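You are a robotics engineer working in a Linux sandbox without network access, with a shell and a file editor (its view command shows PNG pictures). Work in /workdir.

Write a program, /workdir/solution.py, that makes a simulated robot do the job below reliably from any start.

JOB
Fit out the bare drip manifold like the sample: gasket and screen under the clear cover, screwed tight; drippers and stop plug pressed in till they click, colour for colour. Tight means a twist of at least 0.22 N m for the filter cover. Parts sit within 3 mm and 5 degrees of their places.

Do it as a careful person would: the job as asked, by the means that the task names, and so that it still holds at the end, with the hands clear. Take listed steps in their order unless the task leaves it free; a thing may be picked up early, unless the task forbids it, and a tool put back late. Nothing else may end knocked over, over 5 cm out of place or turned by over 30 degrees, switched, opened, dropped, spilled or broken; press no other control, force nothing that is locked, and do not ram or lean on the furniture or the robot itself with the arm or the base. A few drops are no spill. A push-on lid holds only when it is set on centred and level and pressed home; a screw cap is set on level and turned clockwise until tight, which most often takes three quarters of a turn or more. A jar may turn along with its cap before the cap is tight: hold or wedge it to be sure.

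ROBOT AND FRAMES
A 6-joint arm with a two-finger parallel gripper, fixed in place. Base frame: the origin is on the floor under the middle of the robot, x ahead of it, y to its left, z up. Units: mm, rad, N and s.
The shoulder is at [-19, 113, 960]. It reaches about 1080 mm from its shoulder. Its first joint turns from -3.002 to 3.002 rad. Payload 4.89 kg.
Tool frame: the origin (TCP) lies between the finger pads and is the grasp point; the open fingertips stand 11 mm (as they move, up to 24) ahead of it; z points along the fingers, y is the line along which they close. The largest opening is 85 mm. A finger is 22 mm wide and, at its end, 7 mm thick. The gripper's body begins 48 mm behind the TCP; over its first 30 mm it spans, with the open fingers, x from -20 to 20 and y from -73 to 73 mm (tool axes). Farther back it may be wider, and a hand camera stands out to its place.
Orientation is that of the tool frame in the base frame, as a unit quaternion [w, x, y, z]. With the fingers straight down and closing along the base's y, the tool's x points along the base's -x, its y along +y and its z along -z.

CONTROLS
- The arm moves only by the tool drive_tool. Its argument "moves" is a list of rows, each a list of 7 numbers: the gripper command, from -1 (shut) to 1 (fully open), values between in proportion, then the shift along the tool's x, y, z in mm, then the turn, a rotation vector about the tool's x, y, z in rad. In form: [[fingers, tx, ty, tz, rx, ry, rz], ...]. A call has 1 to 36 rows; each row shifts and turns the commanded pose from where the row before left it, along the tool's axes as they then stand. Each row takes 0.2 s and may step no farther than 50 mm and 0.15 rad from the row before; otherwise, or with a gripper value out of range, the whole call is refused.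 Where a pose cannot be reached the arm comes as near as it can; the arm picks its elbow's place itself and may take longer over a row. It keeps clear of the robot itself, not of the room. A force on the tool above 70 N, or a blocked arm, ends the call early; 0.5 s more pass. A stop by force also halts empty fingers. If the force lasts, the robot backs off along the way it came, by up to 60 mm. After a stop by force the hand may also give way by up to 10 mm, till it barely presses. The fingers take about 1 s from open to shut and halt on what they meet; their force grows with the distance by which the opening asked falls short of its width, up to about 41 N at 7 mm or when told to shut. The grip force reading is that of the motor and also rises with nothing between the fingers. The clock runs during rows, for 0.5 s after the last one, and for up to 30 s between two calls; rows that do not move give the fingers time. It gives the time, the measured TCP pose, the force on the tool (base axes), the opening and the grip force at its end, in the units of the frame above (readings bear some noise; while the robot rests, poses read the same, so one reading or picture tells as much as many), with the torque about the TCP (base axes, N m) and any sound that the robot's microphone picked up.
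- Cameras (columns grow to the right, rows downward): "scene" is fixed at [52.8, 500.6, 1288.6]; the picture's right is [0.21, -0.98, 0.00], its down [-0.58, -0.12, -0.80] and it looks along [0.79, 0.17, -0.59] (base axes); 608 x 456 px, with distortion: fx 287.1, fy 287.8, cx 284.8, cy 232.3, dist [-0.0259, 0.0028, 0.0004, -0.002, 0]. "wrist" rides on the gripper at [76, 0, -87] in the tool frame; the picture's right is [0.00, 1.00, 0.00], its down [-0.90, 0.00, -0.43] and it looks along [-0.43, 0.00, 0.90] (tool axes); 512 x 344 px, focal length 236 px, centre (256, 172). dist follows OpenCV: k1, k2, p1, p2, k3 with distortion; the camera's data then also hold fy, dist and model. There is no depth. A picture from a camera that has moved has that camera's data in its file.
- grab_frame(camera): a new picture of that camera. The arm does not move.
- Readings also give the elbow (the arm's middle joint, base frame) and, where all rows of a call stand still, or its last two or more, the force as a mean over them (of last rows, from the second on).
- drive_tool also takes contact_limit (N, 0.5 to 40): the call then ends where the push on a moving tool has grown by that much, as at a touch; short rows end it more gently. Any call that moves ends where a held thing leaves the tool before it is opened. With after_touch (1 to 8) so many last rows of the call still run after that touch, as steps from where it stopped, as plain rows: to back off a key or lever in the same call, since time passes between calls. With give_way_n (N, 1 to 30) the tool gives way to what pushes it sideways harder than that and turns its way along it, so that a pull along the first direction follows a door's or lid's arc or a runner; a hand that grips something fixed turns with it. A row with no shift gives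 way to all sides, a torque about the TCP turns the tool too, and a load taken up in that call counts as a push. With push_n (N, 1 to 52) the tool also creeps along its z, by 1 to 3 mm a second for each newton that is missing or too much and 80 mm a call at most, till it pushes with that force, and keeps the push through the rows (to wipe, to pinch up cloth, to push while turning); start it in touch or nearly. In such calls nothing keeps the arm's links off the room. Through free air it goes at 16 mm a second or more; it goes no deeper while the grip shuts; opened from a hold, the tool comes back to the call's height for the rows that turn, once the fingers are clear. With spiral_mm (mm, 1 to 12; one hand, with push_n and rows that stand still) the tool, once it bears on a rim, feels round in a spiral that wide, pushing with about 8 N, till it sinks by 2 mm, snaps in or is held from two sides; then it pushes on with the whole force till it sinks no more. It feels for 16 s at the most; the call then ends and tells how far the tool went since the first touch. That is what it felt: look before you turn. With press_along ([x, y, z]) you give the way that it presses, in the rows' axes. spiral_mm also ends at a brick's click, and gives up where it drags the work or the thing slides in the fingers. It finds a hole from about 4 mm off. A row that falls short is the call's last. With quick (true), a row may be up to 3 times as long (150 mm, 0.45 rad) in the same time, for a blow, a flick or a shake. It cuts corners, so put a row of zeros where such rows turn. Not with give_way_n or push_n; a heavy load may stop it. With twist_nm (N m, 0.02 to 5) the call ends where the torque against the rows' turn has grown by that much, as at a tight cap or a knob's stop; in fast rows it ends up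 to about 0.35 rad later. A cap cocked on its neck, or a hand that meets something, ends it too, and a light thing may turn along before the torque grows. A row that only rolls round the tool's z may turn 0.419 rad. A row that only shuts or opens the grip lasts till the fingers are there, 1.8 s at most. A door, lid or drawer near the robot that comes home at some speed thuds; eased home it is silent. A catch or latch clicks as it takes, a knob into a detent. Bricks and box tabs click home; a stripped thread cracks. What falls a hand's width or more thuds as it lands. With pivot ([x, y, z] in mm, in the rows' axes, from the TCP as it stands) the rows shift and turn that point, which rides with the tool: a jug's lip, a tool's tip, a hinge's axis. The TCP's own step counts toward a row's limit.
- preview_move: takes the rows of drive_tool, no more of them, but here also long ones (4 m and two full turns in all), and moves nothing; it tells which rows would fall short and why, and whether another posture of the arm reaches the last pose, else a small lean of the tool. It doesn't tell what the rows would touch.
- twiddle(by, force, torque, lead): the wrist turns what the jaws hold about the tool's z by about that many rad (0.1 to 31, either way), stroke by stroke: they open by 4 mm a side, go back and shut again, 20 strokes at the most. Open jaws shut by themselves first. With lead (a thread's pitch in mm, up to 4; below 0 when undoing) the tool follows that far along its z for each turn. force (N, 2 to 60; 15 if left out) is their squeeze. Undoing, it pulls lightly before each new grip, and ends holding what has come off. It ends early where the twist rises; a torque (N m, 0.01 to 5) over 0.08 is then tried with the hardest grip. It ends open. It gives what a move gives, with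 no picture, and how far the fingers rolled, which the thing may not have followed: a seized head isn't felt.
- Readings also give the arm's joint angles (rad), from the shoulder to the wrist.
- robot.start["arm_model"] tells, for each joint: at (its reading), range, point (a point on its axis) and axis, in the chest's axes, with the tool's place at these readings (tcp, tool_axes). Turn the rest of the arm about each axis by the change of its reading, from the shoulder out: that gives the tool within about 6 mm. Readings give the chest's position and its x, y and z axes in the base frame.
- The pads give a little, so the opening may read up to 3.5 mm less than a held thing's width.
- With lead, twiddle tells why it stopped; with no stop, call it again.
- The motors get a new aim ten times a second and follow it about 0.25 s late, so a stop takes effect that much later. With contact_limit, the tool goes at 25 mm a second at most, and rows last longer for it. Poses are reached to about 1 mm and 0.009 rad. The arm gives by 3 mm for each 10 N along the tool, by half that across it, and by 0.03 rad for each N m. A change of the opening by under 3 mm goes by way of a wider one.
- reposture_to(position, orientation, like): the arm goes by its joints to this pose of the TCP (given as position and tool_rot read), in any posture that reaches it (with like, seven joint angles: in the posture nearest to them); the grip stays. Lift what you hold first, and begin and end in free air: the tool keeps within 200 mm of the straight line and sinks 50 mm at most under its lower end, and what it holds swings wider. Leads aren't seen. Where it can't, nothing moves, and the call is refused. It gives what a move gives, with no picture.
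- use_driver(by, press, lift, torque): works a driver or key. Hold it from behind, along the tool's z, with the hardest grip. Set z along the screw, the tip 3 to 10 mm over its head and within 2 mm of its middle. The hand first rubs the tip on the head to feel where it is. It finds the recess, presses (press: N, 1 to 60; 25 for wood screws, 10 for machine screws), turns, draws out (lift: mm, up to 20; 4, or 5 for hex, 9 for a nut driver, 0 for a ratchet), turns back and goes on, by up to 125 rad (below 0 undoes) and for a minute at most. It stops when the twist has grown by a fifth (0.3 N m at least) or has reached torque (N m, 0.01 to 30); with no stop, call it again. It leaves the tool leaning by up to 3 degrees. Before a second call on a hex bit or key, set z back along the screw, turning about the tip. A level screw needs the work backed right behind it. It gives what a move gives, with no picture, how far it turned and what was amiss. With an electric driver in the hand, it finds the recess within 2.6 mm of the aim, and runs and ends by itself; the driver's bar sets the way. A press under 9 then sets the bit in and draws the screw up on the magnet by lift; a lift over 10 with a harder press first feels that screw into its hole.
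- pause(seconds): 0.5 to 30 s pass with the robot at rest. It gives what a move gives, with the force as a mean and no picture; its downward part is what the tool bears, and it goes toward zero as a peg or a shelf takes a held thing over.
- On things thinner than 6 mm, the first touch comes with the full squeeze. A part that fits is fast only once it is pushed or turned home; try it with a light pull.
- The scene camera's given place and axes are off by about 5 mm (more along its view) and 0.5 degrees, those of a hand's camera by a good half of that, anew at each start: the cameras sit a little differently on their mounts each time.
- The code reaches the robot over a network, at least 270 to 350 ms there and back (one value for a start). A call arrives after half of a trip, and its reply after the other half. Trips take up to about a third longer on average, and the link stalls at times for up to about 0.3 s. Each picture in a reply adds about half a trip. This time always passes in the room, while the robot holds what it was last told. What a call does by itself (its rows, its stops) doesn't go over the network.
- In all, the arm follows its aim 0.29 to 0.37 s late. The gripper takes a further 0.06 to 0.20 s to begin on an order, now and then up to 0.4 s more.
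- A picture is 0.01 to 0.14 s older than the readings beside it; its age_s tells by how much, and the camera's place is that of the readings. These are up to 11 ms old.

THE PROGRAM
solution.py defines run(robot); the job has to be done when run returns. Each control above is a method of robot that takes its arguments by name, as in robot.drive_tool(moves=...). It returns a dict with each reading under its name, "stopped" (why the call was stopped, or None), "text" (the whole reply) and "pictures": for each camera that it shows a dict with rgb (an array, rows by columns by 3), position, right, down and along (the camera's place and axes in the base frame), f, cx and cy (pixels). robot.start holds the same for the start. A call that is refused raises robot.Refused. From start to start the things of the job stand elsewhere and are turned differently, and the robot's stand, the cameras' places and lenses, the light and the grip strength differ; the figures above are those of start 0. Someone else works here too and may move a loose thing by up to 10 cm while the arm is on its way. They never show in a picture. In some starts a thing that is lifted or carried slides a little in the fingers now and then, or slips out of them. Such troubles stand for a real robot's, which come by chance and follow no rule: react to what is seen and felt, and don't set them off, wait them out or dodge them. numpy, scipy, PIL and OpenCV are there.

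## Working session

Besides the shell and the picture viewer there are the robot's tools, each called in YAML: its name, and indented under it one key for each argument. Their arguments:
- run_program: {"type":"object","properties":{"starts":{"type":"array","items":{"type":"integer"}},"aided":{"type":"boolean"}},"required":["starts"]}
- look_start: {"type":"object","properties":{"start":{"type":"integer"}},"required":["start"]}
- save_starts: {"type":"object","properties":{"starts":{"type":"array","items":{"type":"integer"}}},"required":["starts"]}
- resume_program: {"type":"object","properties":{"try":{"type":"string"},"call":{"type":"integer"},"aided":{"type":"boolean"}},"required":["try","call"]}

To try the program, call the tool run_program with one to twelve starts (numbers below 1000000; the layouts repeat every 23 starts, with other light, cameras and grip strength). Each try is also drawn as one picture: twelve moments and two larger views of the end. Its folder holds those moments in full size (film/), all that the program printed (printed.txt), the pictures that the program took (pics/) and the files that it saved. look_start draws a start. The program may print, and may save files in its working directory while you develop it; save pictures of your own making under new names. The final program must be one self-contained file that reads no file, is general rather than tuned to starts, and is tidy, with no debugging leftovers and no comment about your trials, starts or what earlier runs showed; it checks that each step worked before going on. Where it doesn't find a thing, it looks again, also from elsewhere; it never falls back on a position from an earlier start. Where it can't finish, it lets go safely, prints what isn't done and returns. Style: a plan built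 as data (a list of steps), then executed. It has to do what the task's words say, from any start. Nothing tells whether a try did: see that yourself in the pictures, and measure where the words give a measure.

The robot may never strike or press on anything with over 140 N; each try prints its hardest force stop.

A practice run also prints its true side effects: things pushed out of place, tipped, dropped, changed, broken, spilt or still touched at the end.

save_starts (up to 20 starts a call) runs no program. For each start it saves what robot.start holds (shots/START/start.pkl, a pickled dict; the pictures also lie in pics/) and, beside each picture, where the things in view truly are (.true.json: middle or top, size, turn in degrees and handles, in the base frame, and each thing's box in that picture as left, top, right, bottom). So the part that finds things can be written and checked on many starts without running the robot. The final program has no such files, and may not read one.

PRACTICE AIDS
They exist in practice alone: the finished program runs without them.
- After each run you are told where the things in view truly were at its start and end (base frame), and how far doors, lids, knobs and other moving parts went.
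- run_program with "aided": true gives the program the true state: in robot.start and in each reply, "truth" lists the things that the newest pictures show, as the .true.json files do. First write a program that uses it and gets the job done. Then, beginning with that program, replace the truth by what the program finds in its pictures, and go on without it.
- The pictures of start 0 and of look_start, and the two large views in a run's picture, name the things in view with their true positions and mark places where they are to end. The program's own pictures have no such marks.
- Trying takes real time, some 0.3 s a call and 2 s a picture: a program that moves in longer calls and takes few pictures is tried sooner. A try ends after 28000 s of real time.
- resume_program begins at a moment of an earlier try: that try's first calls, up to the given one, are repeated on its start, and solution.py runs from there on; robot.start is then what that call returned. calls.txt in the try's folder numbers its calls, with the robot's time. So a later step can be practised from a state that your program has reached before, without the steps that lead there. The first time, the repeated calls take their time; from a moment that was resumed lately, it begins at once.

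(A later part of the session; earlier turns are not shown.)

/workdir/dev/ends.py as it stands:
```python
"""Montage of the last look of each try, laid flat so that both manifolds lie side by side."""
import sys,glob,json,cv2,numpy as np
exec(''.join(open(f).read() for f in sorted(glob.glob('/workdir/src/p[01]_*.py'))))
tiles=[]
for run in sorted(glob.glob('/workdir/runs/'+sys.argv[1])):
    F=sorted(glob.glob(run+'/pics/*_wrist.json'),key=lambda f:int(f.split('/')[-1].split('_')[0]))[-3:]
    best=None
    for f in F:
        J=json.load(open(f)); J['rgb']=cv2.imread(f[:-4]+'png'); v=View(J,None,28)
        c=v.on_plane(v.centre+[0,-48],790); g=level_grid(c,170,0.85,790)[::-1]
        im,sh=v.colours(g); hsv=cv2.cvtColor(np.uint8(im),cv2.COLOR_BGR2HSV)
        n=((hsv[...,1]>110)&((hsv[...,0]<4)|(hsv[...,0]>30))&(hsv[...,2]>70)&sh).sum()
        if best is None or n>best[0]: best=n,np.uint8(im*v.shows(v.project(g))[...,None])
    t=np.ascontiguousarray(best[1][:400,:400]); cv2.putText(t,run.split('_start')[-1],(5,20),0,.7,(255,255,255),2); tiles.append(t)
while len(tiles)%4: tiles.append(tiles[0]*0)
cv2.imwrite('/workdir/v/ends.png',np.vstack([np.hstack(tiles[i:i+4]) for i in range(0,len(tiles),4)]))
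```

```bash
cd /workdir; python dev/ends.py '044_*'; md5sum solution.py; cmp solution.py src_v6/solution_final.txt && echo same; ls -d */044_* | head -20
```

```text
44a29249a1f5c305d65ed69b8ce38c3a  solution.py
same
runs/044_start174
runs/044_start175
runs/044_start176
runs/044_start177
runs/044_start178
runs/044_start179
runs/044_start180
runs/044_start181
runs/044_start182
runs/044_start183
runs/044_start184
runs/044_start195
```

```bash
cd /workdir; grep -nE "truth|pickle|open\(|imwrite|\.save\(|debug|TODO" solution.py; python -m py_compile solution.py && echo ok; tail -70 solution.py
```

```text
ok
    Step("calibrate the hand's camera on it", Fitter.calibrate_camera, remedy=Fitter.find_manifold),
    Step("look over the table", Fitter.survey),
    Step("read the sample", Fitter.read_sample, remedy=Fitter.look_beside_manifold),
    Step("pick out the loose parts", Fitter.identify_parts),
    Step("map the stands that they are on", Fitter.map_stands),
    Step("map what else stands in the way", Fitter.map_clutter),
    Step("search for the parts that did not show", Fitter.find_the_rest, attempts=2),
]


def assembly(parts):
    gasket, screen, cover, *pressed_in = parts
    fitting = partial(Step, attempts=10, remedy=Fitter.look_at_manifold)
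    return [
        fitting("fit the gasket", Fitter.fit, (gasket,)),
        fitting("fit the screen", Fitter.fit, (screen,)),
        fitting("fit the cover", Fitter.fit_cover, (cover, screen)),
        Step("screw the cover tight", Fitter.screw_tight, (cover,)),
        *(fitting(f"fit the {part.name}", Fitter.fit, (part,), vital=False) for part in pressed_in),
        Step("inspect the ports", Fitter.inspect, attempts=6),
    ]


def setback_of(title, action, *arguments):
    """Runs an action; gives the setback that ended it, if any."""
    try:
        action(*arguments)
    except (Setback, ValueError, LookupError, cv2.error) as setback:
        print(f"setback: {title}: {setback}")
        return setback
    return None


def carried_out(fitter, step):
    """Tries a step till it works, its attempts are used up, or it has come to a dead end too often."""
    dead_ends = 0
    for attempt in range(step.attempts):
        if attempt and step.remedy:
            setback_of(step.title, step.remedy, fitter)
        setback = setback_of(step.title, step.action, fitter, *step.arguments)
        if setback is None:
            return True
        setback_of("draw back", fitter.draw_back)
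        dead_ends += isinstance(setback, DeadEnd)
        if dead_ends == MOST_DEAD_ENDS:
            break
    return False


def execute(fitter, plan):
    """Works through the plan; if it has to stop, it gives the steps from there on."""
    for index, step in enumerate(plan):
        if carried_out(fitter, step):
            print(f"done: {step.title}")
        elif step.vital or fitter.hold:
            return plan[index:]
    return []


def run(robot):
    fitter = Fitter(robot)
    left = execute(fitter, SURVEY) or execute(fitter, assembly(fitter.parts))
    setback_of("let go and stand clear", fitter.leave)
    for step in left:
        print(f"not done: {step.title}")
    for part in fitter.parts:
        if not part.fitted:
            print(f"not fitted: the {part.name}")
    if not left:
        print("the manifold is fitted out")
```

View /workdir/v/ends.png

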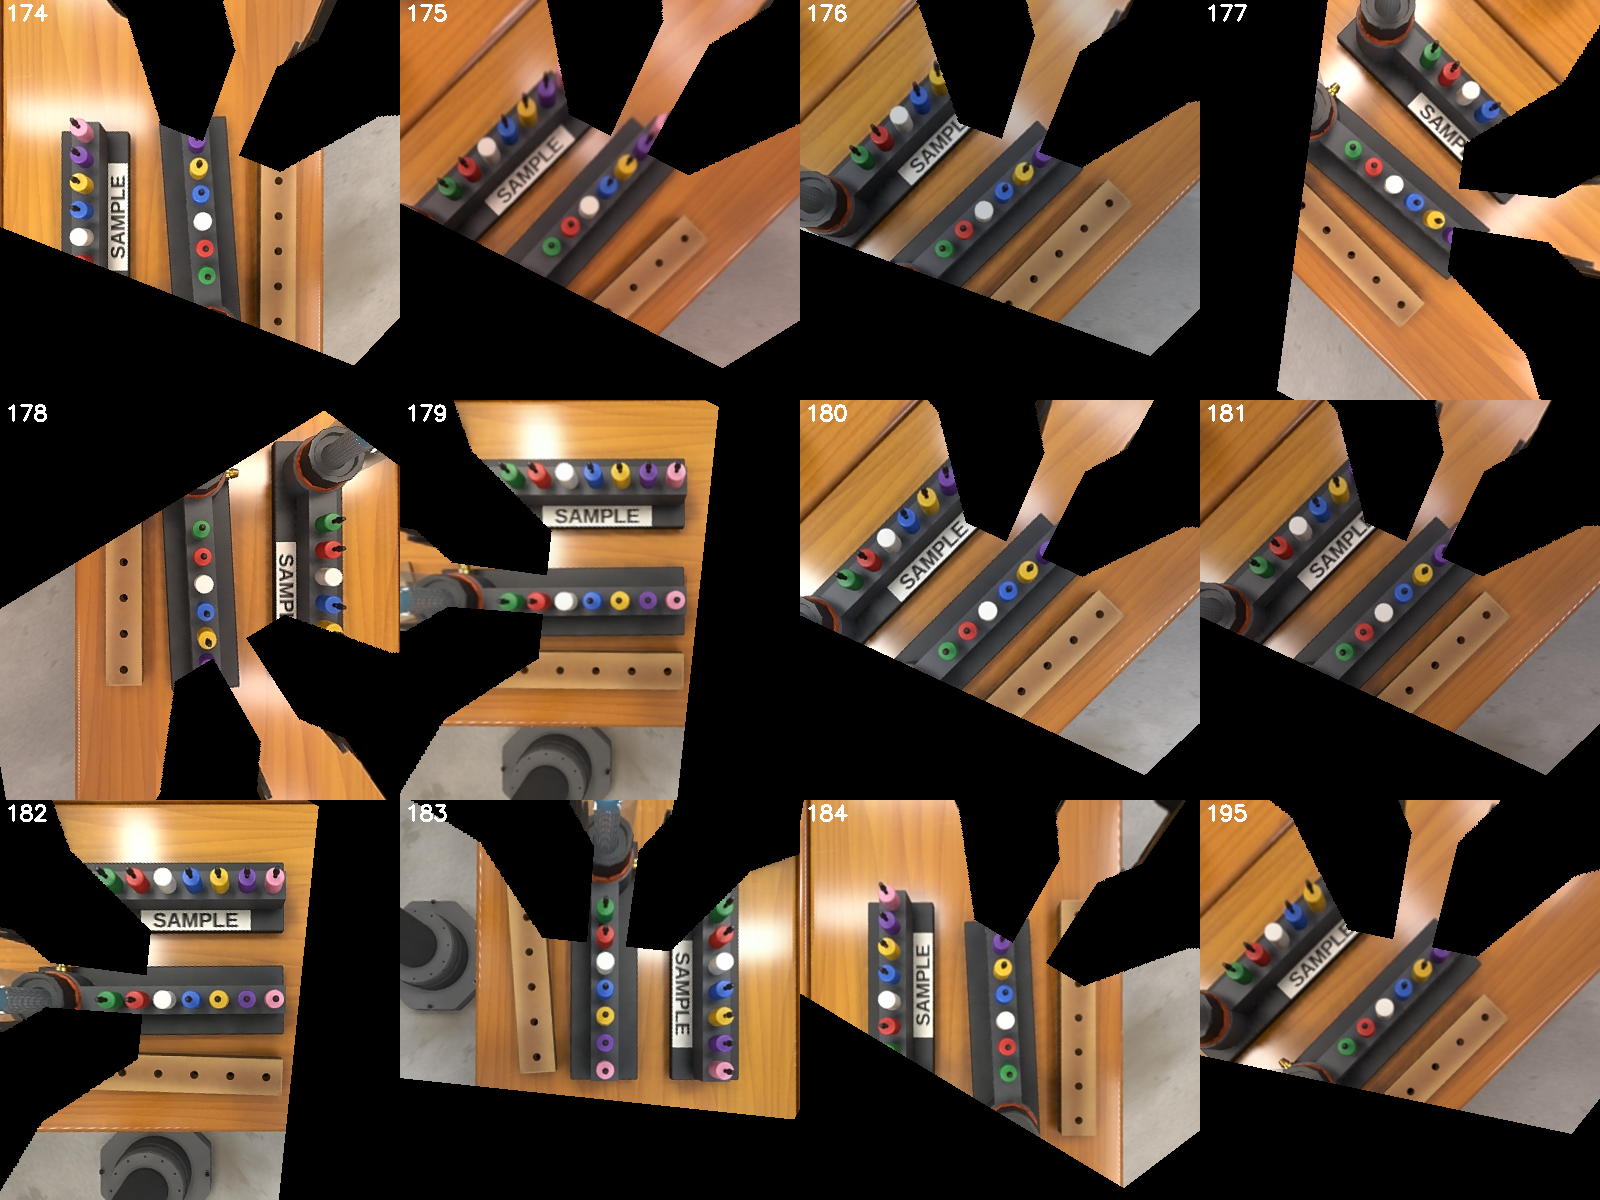

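```bash
cd /workdir; for d in runs/044_*; do echo "$d: $(tail -1 $d/printed.txt) | $(grep -c setback $d/printed.txt)"; done; cat dev/ends.py; ls runs/044_start174
```

```text
runs/044_start174: the manifold is fitted out | 0
runs/044_start175: the manifold is fitted out | 0
runs/044_start176: the manifold is fitted out | 0
runs/044_start177: the manifold is fitted out | 0
runs/044_start178: the manifold is fitted out | 1
runs/044_start179: the manifold is fitted out | 0
runs/044_start180: the manifold is fitted out | 0
runs/044_start181: the manifold is fitted out | 0
runs/044_start182: the manifold is fitted out | 0
runs/044_start183: the manifold is fitted out | 0
runs/044_start184: the manifold is fitted out | 0
runs/044_start195: the manifold is fitted out | 0
"""Montage of the last look of each try, laid flat so that both manifolds lie side by side."""
import sys,glob,json,cv2,numpy as np
exec(''.join(open(f).read() for f in sorted(glob.glob('/workdir/src/p[01]_*.py'))))
tiles=[]
for run in sorted(glob.glob('/workdir/runs/'+sys.argv[1])):
    F=sorted(glob.glob(run+'/pics/*_wrist.json'),key=lambda f:int(f.split('/')[-1].split('_')[0]))[-3:]
    best=None
    for f in F:
        J=json.load(open(f)); J['rgb']=cv2.imread(f[:-4]+'png'); v=View(J,None,28)
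        c=v.on_plane(v.centre+[0,-48],790); g=level_grid(c,170,0.85,790)[::-1]
        im,sh=v.colours(g); hsv=cv2.cvtColor(np.uint8(im),cv2.COLOR_BGR2HSV)
        n=((hsv[...,1]>110)&((hsv[...,0]<4)|(hsv[...,0]>30))&(hsv[...,2]>70)&sh).sum()
        if best is None or n>best[0]: best=n,np.uint8(im*v.shows(v.project(g))[...,None])
    t=np.ascontiguousarray(best[1][:400,:400]); cv2.putText(t,run.split('_start')[-1],(5,20),0,.7,(255,255,255),2); tiles.append(t)
while len(tiles)%4: tiles.append(tiles[0]*0)
cv2.imwrite('/workdir/v/ends.png',np.vstack([np.hstack(tiles[i:i+4]) for i in range(0,len(tiles),4)]))
calls.txt
film
film.png
pics
printed.txt
solution.py
```

```bash
cd /workdir; ls runs/044_start178/film; cat runs/044_start178/printed.txt; python - <<'E'
import cv2,glob
for f in sorted(glob.glob('runs/044_start178/film/*'))[-4:]:
    im=cv2.imread(f); print(f, None if im is None else im.shape)
print(cv2.imread('runs/044_start178/film.png').shape)
E
grep -n "def screw_tight" -A42 solution.py
```

```text
00_0s.png
01_41s.png
02_64s.png
03_122s.png
04_175s.png
05_244s.png
06_376s.png
07_522s.png
08_723s.png
09_957s.png
10_1067s.png
11_1247s.png
done: find the bare manifold
done: calibrate the hand's camera on it
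done: look over the table
done: read the sample
done: pick out the loose parts
done: map the stands that they are on
done: map what else stands in the way
done: search for the parts that did not show
done: fit the gasket
done: fit the screen
done: fit the cover
done: screw the cover tight
done: fit the dripper of port 7
done: fit the dripper of port 6
done: fit the dripper of port 5
done: fit the dripper of port 4
done: fit the dripper of port 2
done: fit the dripper of port 1
setback: fit the stop plug: the stop plug is not where it was
done: fit the stop plug
done: inspect the ports
the manifold is fitted out
runs/044_start178/film/08_723s.png (400, 640, 3)
runs/044_start178/film/09_957s.png (400, 640, 3)
runs/044_start178/film/10_1067s.png (400, 640, 3)
runs/044_start178/film/11_1247s.png (400, 640, 3)
(1000, 1280, 3)
1658:    def screw_tight(self, cover):
1659-        arm = self.arm
1660-        self.look_at_manifold(0.0)
1661-        place = self.bare.at(0, 0, COVER.landing + 1) - tool_axes(0, 0) @ COVER.foot_in_hand(0.0)
1662-        axes = min((tool_axes(yaw, 0.0) for yaw in np.radians(np.arange(0, 360, 10))),
1663-                   key=lambda tool: abs(posture(place, tool)[1]))
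1664-        arm.opening = COVER.opening
1665-        self.travel(place, axes)
1666-        arm.settle(place + 31 * UP, axes)
1667-        self.lower(place, axes)
1668-        tight = False
1669-        for _ in range(6):
1670-            if not tight:
1671-                stopped = arm.call("twiddle", by=25, force=25, torque=TIGHTENING_TORQUE, lead=THREAD_PITCH)
1672-                tight = "torque" in (stopped or "") and abs(arm.state["fingers rolled"]) < 0.3
1673-        arm.grip(COVER.opening + 4)
1674-        self.rise()
1675-        if not tight:
1676-            raise Setback("the cover does not come tight")
1677-        if not self.seated(cover, self.look_at_manifold(0.0)):
1678-            raise Setback("the cover is not down on its gasket")
1679-
1680-    # -------- checking
1681-
1682-    def seated(self, part, views, high=0.0):
1683-        """Whether the views show the part on its seat, or that much higher."""
1684-        seat = self.bare.at(*part.seat) + high * UP
1685-        foot, share = fit_upright(views, part.kind, seat)
1686-        return (share > (0.3 if part.kind is COVER else 0.5) and np.linalg.norm(foot - seat) < 3.5
1687-                and self.mismatch(part, views, foot) < 1.3)
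1688-
1689-    def inspect(self):
1690-        for part in self.parts:
1691-            if not part.fitted:
1692-                self.fit(part)
1693-        views = self.look_at_manifold(PORTS[3])
1694-        for part in self.parts:
1695-            if part.kind is PRESS_IN:
1696-                part.fitted = self.seated(part, views) or self.seated(part, self.look_at_manifold(part.along))
1697-        if not all(part.fitted for part in self.parts):
1698-            raise Setback("not on its seat: " + ", ".join(part.name for part in self.parts if not part.fitted))
1699-
1700-    def draw_back(self):
```

View /workdir/runs/044_start178/film.png

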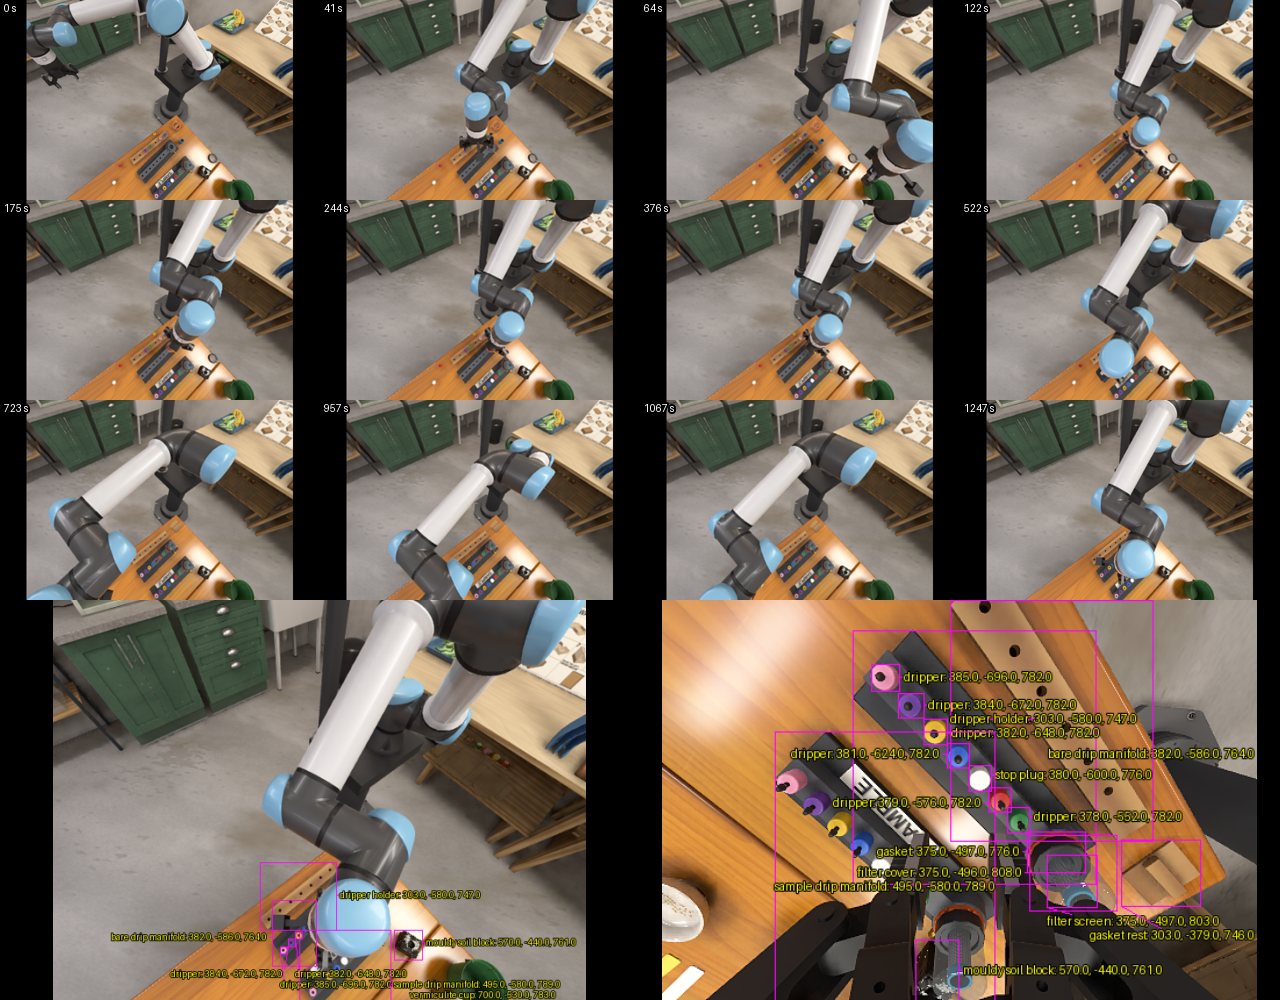

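```bash
cd /workdir; python - <<'E'
import cv2,glob,numpy as np
T=[]
for r in sorted(glob.glob('runs/044_*')):
    t=cv2.imread(r+'/film.png')[600:,660:1260].copy(); cv2.putText(t,r[-3:],(5,25),0,.8,(255,255,255),2); T.append(t)
cv2.imwrite('v/ends_large.png',np.vstack([np.hstack(T[i:i+3]) for i in range(0,12,3)]))
T=[]
for f in sorted(glob.glob('runs/044_start178/film/*')):
    t=cv2.resize(cv2.imread(f)[250:400,170:420],None,fx=1.6,fy=1.6); cv2.putText(t,f.split('/')[-1],(5,20),0,.6,(255,255,255),2); T.append(t)
cv2.imwrite('v/plug178.png',np.vstack([np.hstack(T[i:i+4]) for i in range(0,12,4)]))
E
grep -n "^TIGHTENING_TORQUE" solution.py; grep -n twiddle runs/044_start178/calls.txt
```

```text
141:141 338.3 s twiddle
142:142 376.4 s twiddle
143:143 390.6 s twiddle
```

View /workdir/v/ends_large.png

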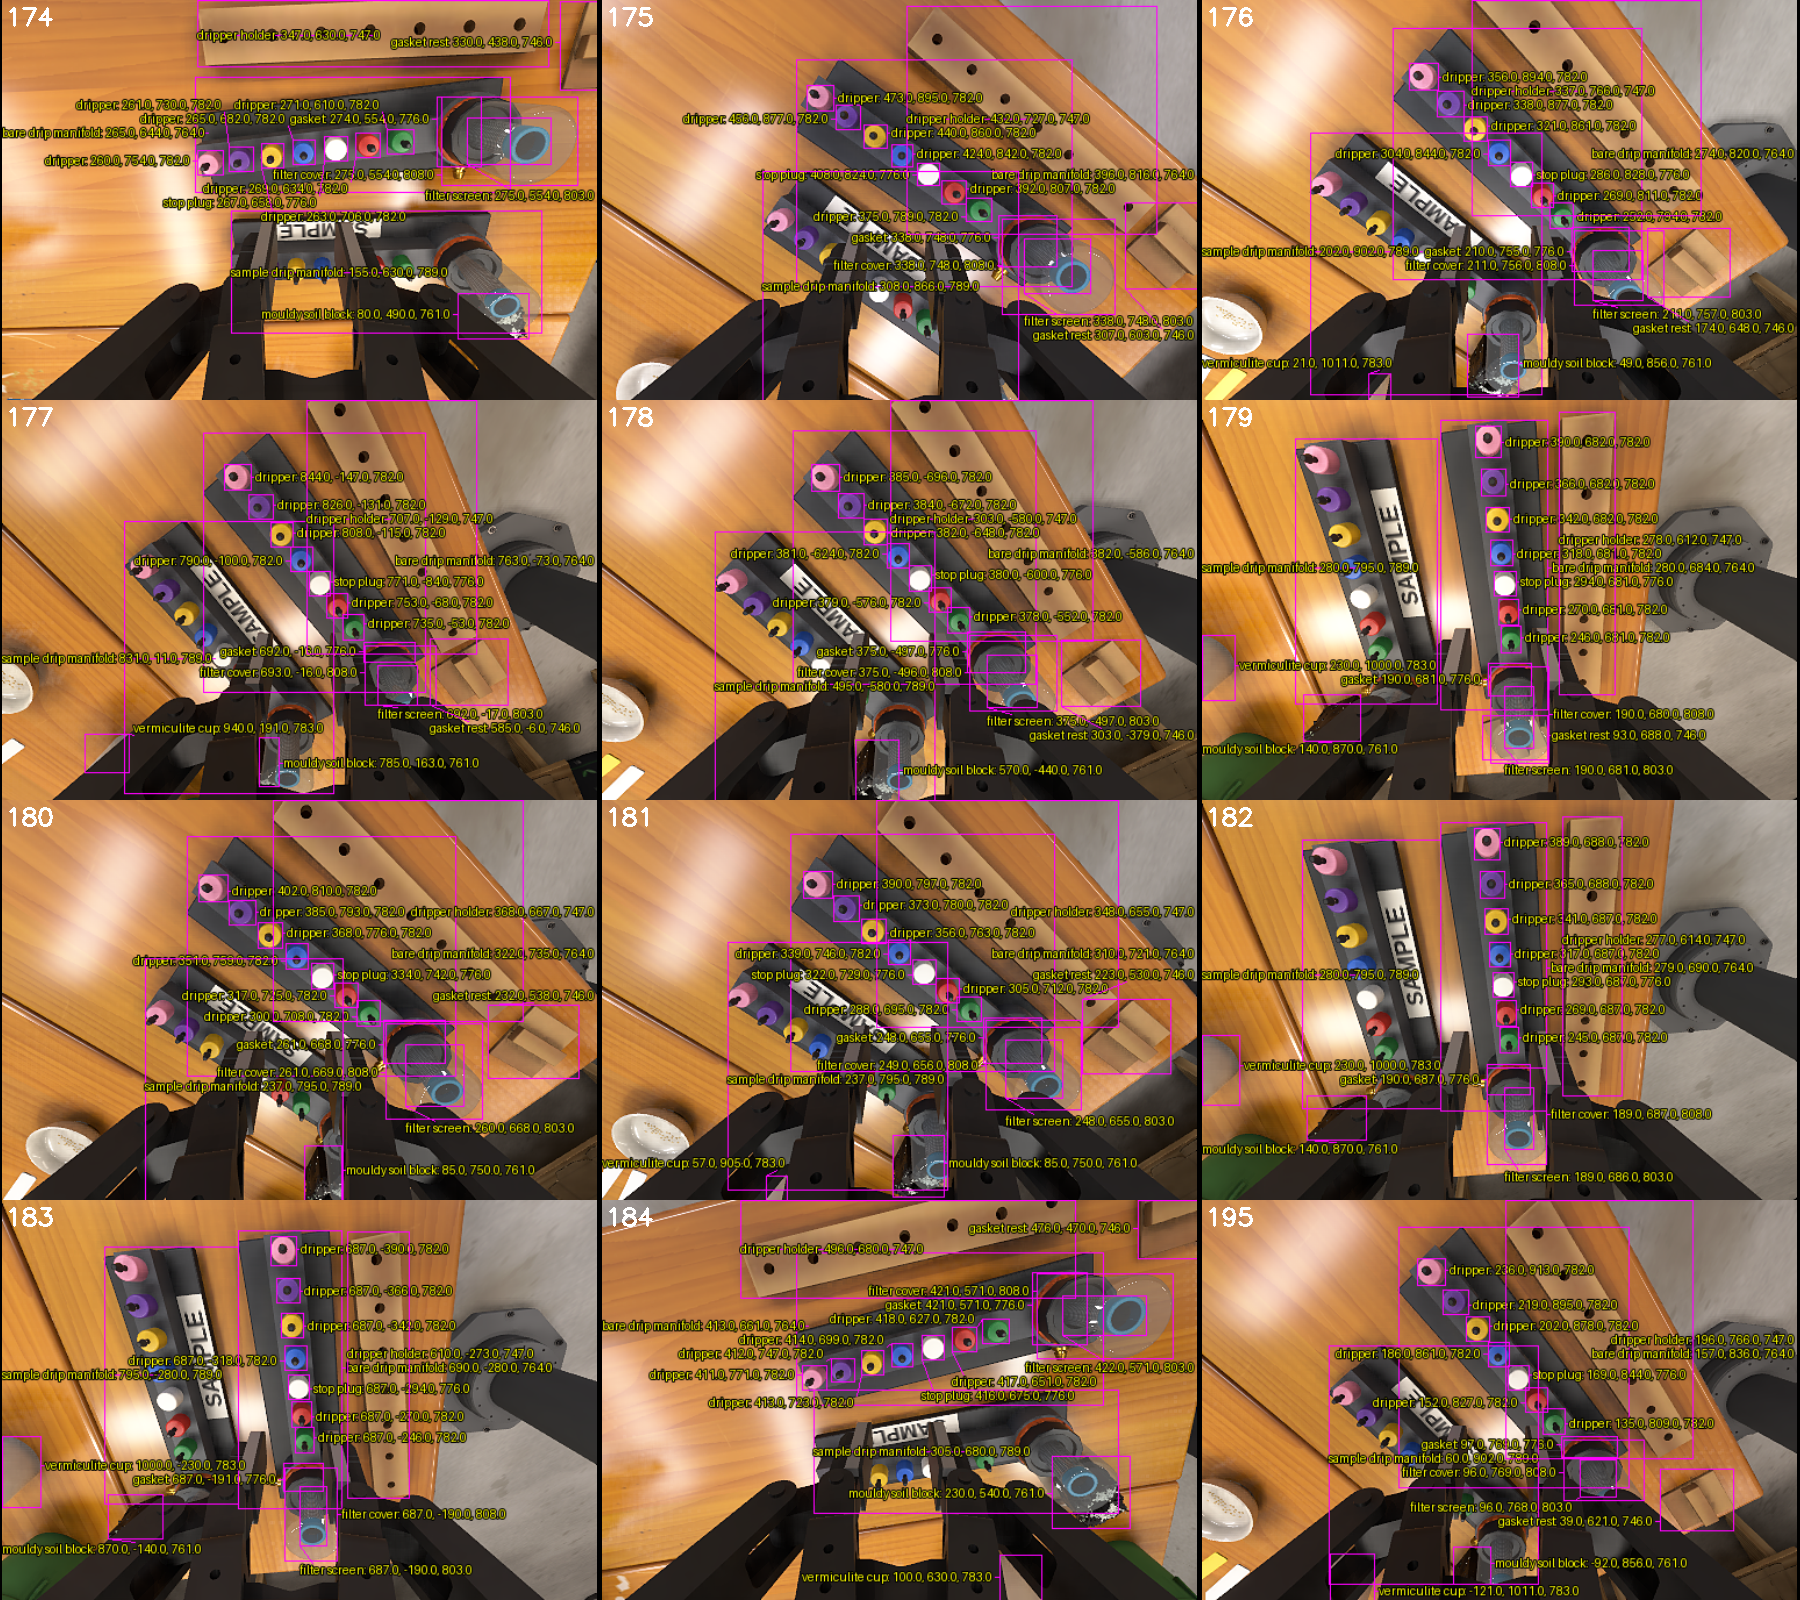

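View /workdir/v/plug178.png

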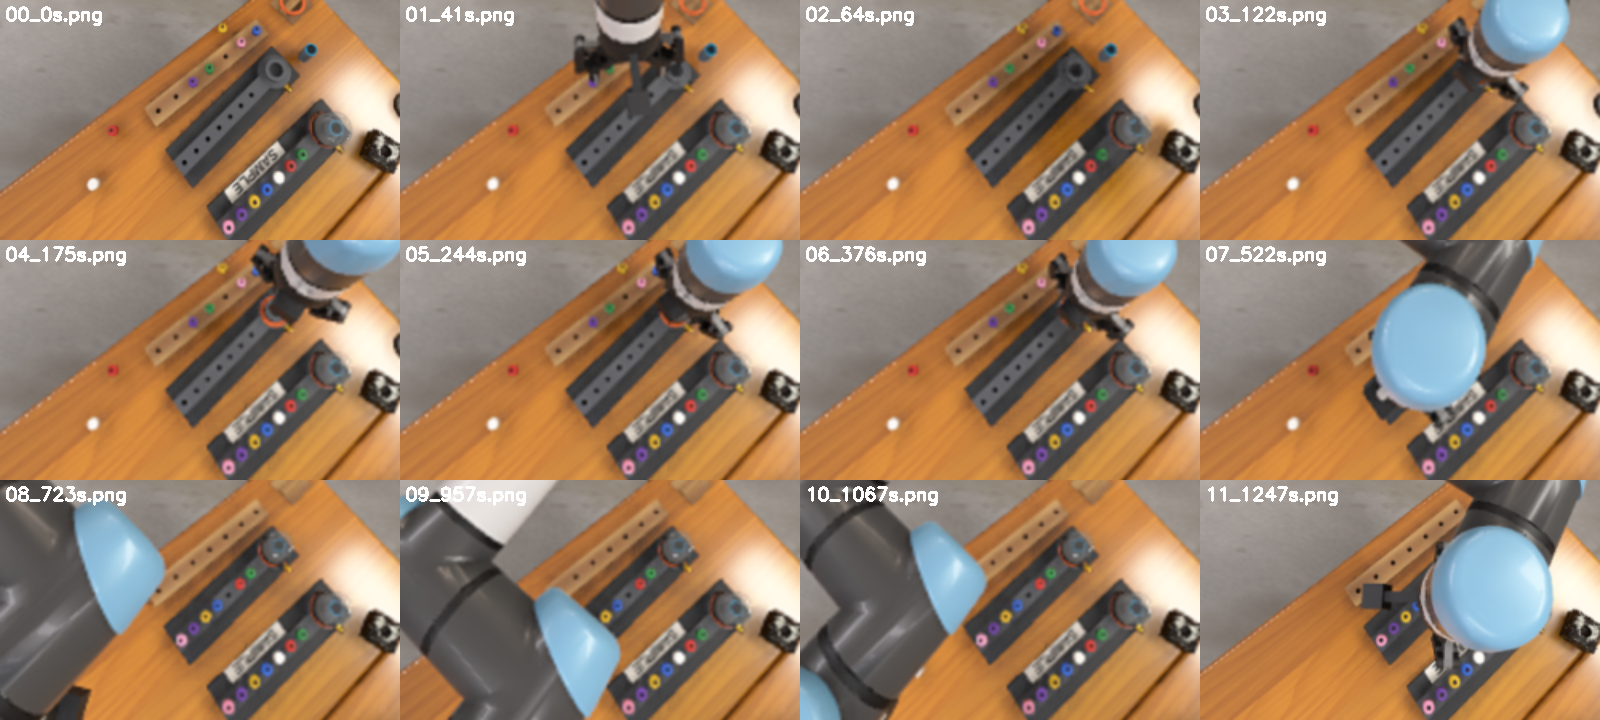

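```bash
cd /workdir; grep -n "TIGHTENING_TORQUE" solution.py; grep -n "is not where it was" -B32 -A6 solution.py; awk '$2>690' runs/044_start178/calls.txt | awk '{print $4}' | sort | uniq -c; awk '$2>690 && $2<790' runs/044_start178/calls.txt; ls runs/044_start178/pics | grep wrist.png | sort -n | tr '\n' ' '
```

```text
25:THREAD_PITCH, TIGHTENING_TORQUE = 2.0, 0.3  # the torque is in N m; 0.22 counts as tight
1671:                stopped = arm.call("twiddle", by=25, force=25, torque=TIGHTENING_TORQUE, lead=THREAD_PITCH)
1423-        off_the_table = max(self.table + 4 - lowest, 0)
1424-        just_clear = part.points[:, 2].max() + 3 - lowest
1425-        grasp = lambda over: foot - axes @ hold.foot + over * UP
1426-        foot, part.foot = part.foot, None
1427-        part.vain_grasps += (axes,)
1428-        arm.opening = hold.opening
1429-        self.travel(grasp(0), axes)
1430-        self.lower(grasp(just_clear + 20), axes)
1431-        if not astray:
1432-            foot = part.last_seen = self.confirmed(part, foot)
1433-        arm.settle(grasp(just_clear), axes)
1434-        arm.move(grasp(off_the_table), axes, pace=2.5, contact_limit=5)
1435-        if arm.place[2] > grasp(off_the_table + 4)[2]:
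1436-            self.map_obstacle()
1437-            raise Setback(f"the fingers met something beside the {part.name}")
1438-        if off_the_table or astray:
1439-            arm.grip(hold.width + 6)
1440-            arm.move(grasp(-2.0 if astray else -1.0), axes, pace=1.0, contact_limit=3)
1441-        arm.grip(0)
1442-        if not -3.5 < arm.width - hold.width < (6 if astray else 3):
1443-            raise Setback(f"the fingers did not close on the {part.name}")
1444-        hold.foot = np.where([True, False, True], (foot - arm.place) @ arm.axes, hold.foot)
1445-        self.hold = hold
1446-        self.check(arm.move(arm.place + 16 * UP, axes, pace=4.0))
1447-        part.vain_grasps = ()
1448-        self.rise()
1449-
1450-    def confirmed(self, part, foot):
1451-        """The foot of a standing part as measured from near by."""
1452-        view = self.picture()
1453-        foot, share = fit_near(view, part, foot, level_grid((0, 0), 6, 0.5, 0.0).reshape(-1, 3))
1454-        if share < 0.5 or self.mismatch(part, [view], foot) > 1.3:
1455:            raise Setback(f"the {part.name} is not where it was")
1456-        return foot
1457-
1458-    def set_down(self):
1459-        arm = self.arm
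1460-        place, axes = self.free_pose()
1461-        self.travel(place, tool_axes(yaw_and_pitch(axes)[0], 0.0))
--
1521-                      press_along=[float(v) for v in -self.arm.axes[2]], **options)
1522-        self.check(None)
1523-
1524-    def clicked(self):
1525-        return bool(self.arm.sounds) and any(word in self.arm.sounds[-1] for word in ("snap", "click"))
1526-
1527-    def lifts_off(self):
1528-        """Lifts the held part off the manifold, gently; one that is caught in its seat is lowered again."""
1529-        self.press_down(1, 5)
1530-        caught = self.arm.move(self.arm.place + 12 * UP, pace=1.0, contact_limit=4)
1531-        self.check(None)
1532-        if caught:
1533-            self.press_down(3, 8)
1534-        return not caught
1535-
1536-    def bring_over_seat(self, part):
1537-        seat = self.seat_for_planning(part)
1538-        axes, _ = self.best_axes(part, seat, self.hold.pitch, self.reliefs(seat, part))
1539-        self.travel(seat - axes @ self.hold.foot, axes)
1540-        return axes
1541-
1542-    def insert(self, part):
1543-        arm, kind = self.arm, part.kind
1544-        axes = self.bring_over_seat(part)
1545-        if not self.take_aim(leeway=0.0):
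1546-            self.look_at_manifold()
1547-            axes = self.bring_over_seat(part)
1548-        over_seat = lambda height: self.bare.at(part.along, 0, height) - axes @ self.hold.foot
1549-        self.check(arm.move(at_height(over_seat(0), arm.place[2]), axes))
1550-        self.lower(over_seat(kind.entry + 10), axes)
1551-        if not self.take_aim(leeway=0.1) and not self.hold.misses:
1552-            self.hold.misses += 1
1553:            raise Setback(f"the seat of the {part.name} is not where it was")
1554-        arm.settle(over_seat(kind.entry + 2.5), axes, tolerance=0.4)
1555-        arm.sounds.clear()
1556-        arm.move(over_seat(kind.landing - 2), axes, pace=1.5, contact_limit=4)
1557-        if self.held_height() > kind.landing + 2.5 and not self.clicked():
1558-            self.press_down(8, 3, spiral_mm=3)
1559-        self.check(None)
    166 drive_tool
     39 grab_frame
295 691.5 s drive_tool
296 692.7 s drive_tool
297 693.0 s grab_frame
298 697.1 s drive_tool
299 698.2 s drive_tool
300 698.5 s grab_frame
301 702.6 s drive_tool
302 703.8 s drive_tool
303 704.1 s grab_frame
304 712.1 s drive_tool
305 713.2 s drive_tool
306 713.6 s grab_frame
307 717.6 s drive_tool
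308 718.8 s drive_tool
309 719.1 s grab_frame
310 723.1 s drive_tool
311 724.3 s drive_tool
312 724.6 s grab_frame
313 742.9 s drive_tool
314 744.1 s drive_tool
315 744.4 s grab_frame
316 748.5 s drive_tool
317 749.6 s drive_tool
318 750.0 s grab_frame
319 754.0 s drive_tool
320 755.2 s drive_tool
321 755.5 s grab_frame
322 768.7 s drive_tool
323 772.5 s drive_tool
324 774.5 s drive_tool
325 775.7 s drive_tool
326 776.9 s drive_tool
327 779.6 s drive_tool
328 781.5 s drive_tool
329 783.1 s drive_tool
330 784.7 s drive_tool
331 786.7 s drive_tool
332 789.1 s drive_tool
000_wrist.png 004_wrist.png 007_wrist.png 011_wrist.png 015_wrist.png 018_wrist.png 022_wrist.png 026_wrist.png 030_wrist.png 034_wrist.png 037_wrist.png 041_wrist.png 044_wrist.png 048_wrist.png 052_wrist.png 055_wrist.png 061_wrist.png 072_wrist.png 077_wrist.png 087_wrist.png 090_wrist.png 094_wrist.png 099_wrist.png 109_wrist.png 113_wrist.png 125_wrist.png 129_wrist.png 132_wrist.png 137_wrist.png 146_wrist.png 151_wrist.png 160_wrist.png 163_wrist.png 166_wrist.png 181_wrist.png 184_wrist.png 187_wrist.png 192_wrist.png 201_wrist.png 206_wrist.png 215_wrist.png 224_wrist.png 228_wrist.png 240_wrist.png 249_wrist.png 253_wrist.png 262_wrist.png 271_wrist.png 275_wrist.png 287_wrist.png 296_wrist.png 301_wrist.png 311_wrist.png 321_wrist.png 325_wrist.png 336_wrist.png 340_wrist.png 343_wrist.png 346_wrist.png 349_wrist.png 352_wrist.png 356_wrist.png 359_wrist.png 362_wrist.png 365_wrist.png 389_wrist.png 392_wrist.png 395_wrist.png 399_wrist.png 402_wrist.png 405_wrist.png 427_wrist.png 430_wrist.png 433_wrist.png 437_wrist.png 440_wrist.png 443_wrist.png 464_wrist.png 467_wrist.png 470_wrist.png 474_wrist.png 477_wrist.png 480_wrist.png 501_wrist.png 504_wrist.png 507_wrist.png 510_wrist.png 513_wrist.png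 516_wrist.png 521_wrist.png 530_wrist.png 534_wrist.png 545_wrist.png 548_wrist.png 551_wrist.png 
```

```bash
cd /workdir; python - <<'E'
import cv2,glob,numpy as np
F=[f for f in sorted(glob.glob('runs/044_start178/pics/*_wrist.png')) if int(f.split('/')[-1][:3])>=336][:36]
T=[]
for f in F:
    t=cv2.resize(cv2.imread(f),None,fx=.62,fy=.62,interpolation=cv2.INTER_AREA); cv2.putText(t,f.split('/')[-1][:3],(5,20),0,.6,(0,255,0),2); T.append(t)
while len(T)%6: T.append(T[0]*0)
cv2.imwrite('v/plug178w.png',np.vstack([np.hstack(T[i:i+6]) for i in range(0,len(T),6)]))
E
grep -n "    def \|^def \|^class " solution.py | sed -n '60,170p'
```

```text
511:    def outline(self, eye):
528:    def skin(self, eye, drums):
540:    def surface(self, foot):
545:class Kind:
559:    def foot_in_hand(self, pitch):
585:def shade(rgb):
595:class Part:
613:    def poses(self):
618:    def rest_height(self, tilt):
623:def ring_colour(views, centre, radius):
633:def shade_at(views, kind, foot):
637:def ring_candidates(views, around, half, z, radii, count):
642:def fit_upright(views, kind, foot, rise_stiffness=0.05):
647:def colour_agreement(view, part, foot, axes, shifts):
659:def fit_near(view, part, foot, shifts):
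668:def roundness(views, kind, foot):
674:def standing_parts(views, kind, around, half, table):
691:def likeness(rgb, part):
695:class Ground:
698:    def __init__(self, grid, heights):
701:    def gap(self, points):
707:def colour_patches(views, part, grid):
721:def colouring(views, part, foot, axes, shifts):
734:def pose_scores(views, part, foot, axes, shifts=NO_SHIFT):
740:def sure_score(part):
748:class Sighting:
755:def fit_pose(views, part, ground, middle, yaw, tilt):
759:    def pose(x):
772:def resting_pose(views, part, near, ground):
790:def leaning_pose(views, part, foot):
801:def clutter_heights(views, grid):
803:    def counts(z):
821:def holder_outline(_eye):
829:def find_holder(views, hole):
839:def block_heights(grid, frame, size):
843:def assembly_heights(grid, frame, shapes):
857:class Relief:
860:    def __init__(self, grid, heights):
865:    def crowding(self, points):
874:def posture(place, axes):
885:def forearm_points(places, axes):
892:def reachable(place, axes):
897:def strain(places, axes, table):
906:def fingertip(opening):
911:def hand_points(opening):
924:class Arm:
925:    def __init__(self, robot):
935:    def call(self, control, **arguments):
945:    def row(self, shift=(0, 0, 0), turn=(0, 0, 0)):
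948:    def follow(self, poses, pace=45.0, **options):
963:    def move(self, place, axes=None, **options):
966:    def settle(self, place, axes, tolerance=0.6):
973:    def grip(self, opening):
977:    def route(self, goal, axes, floor):
1003:class Hold:
1013:    def width(self):
1017:    def opening(self):
1021:    def points(self):
1026:def ways_to_hold(part):
1042:def footholds(hold, axes, table):
1066:class Fitter:
1067:    def __init__(self, robot):
1075:    def floor(self, axes):
1080:    def check(self, stopped):
1088:    def travel(self, place, axes):
1091:    def lower(self, place, axes):
1098:    def rise(self):
1104:    def picture(self):
1111:    def look(self, target, distance, yaw=None, slant=0.0):
1130:    def find_manifold(self):
1147:    def calibrate_camera(self):
1157:    def look_round(self, spot, distance=250, slant=0.25):
1160:    def survey(self):
1163:    def look_beside_manifold(self):
1167:    def read_sample(self):
1189:    def vacant(self, place, part, manifolds):
1197:    def mismatch(self, part, views, foot):
1204:    def identify_parts(self):
1215:    def sightings(self, part, spot, half, distance, slant, least_score):
1217:        def has_its_colour(seen):
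1237:    def search(self, part):
1255:    def find_the_rest(self):
1260:    def locate_manifold(self, views):
1276:    def look_at_manifold(self, along=PORTS[2]):
1286:    def map_stands(self):
1294:    def map_clutter(self):
1300:    def mapped(self, layer, places):
1304:    def map_obstacle(self):
1314:    def fitted_shapes(self):
1319:    def known_heights(self, grid, without=()):
1326:    def reliefs(self, around, without):
1331:    def awkwardness(self, grip, places, axes, reliefs):
1337:    def best_axes(self, part, foot, pitch, reliefs):
1352:    def hold_for_fitting(self, part):
1362:    def turning_holds(self, part, reliefs):
1376:    def hold_for_turning(self, part):
1388:    def free_pose(self):
1413:    def seat_for_planning(self, part):
1418:    def pick(self, part):
1450:    def confirmed(self, part, foot):
1458:    def set_down(self):
1473:    def let_go(self):
1483:    def held_foot(self):
1486:    def held_height(self):
1489:    def held_surface(self, view):
1493:    def measure_hold(self, view):
1505:    def take_aim(self, leeway):
1519:    def press_down(self, force, rows, **options):
1524:    def clicked(self):
1527:    def lifts_off(self):
1536:    def bring_over_seat(self, part):
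```

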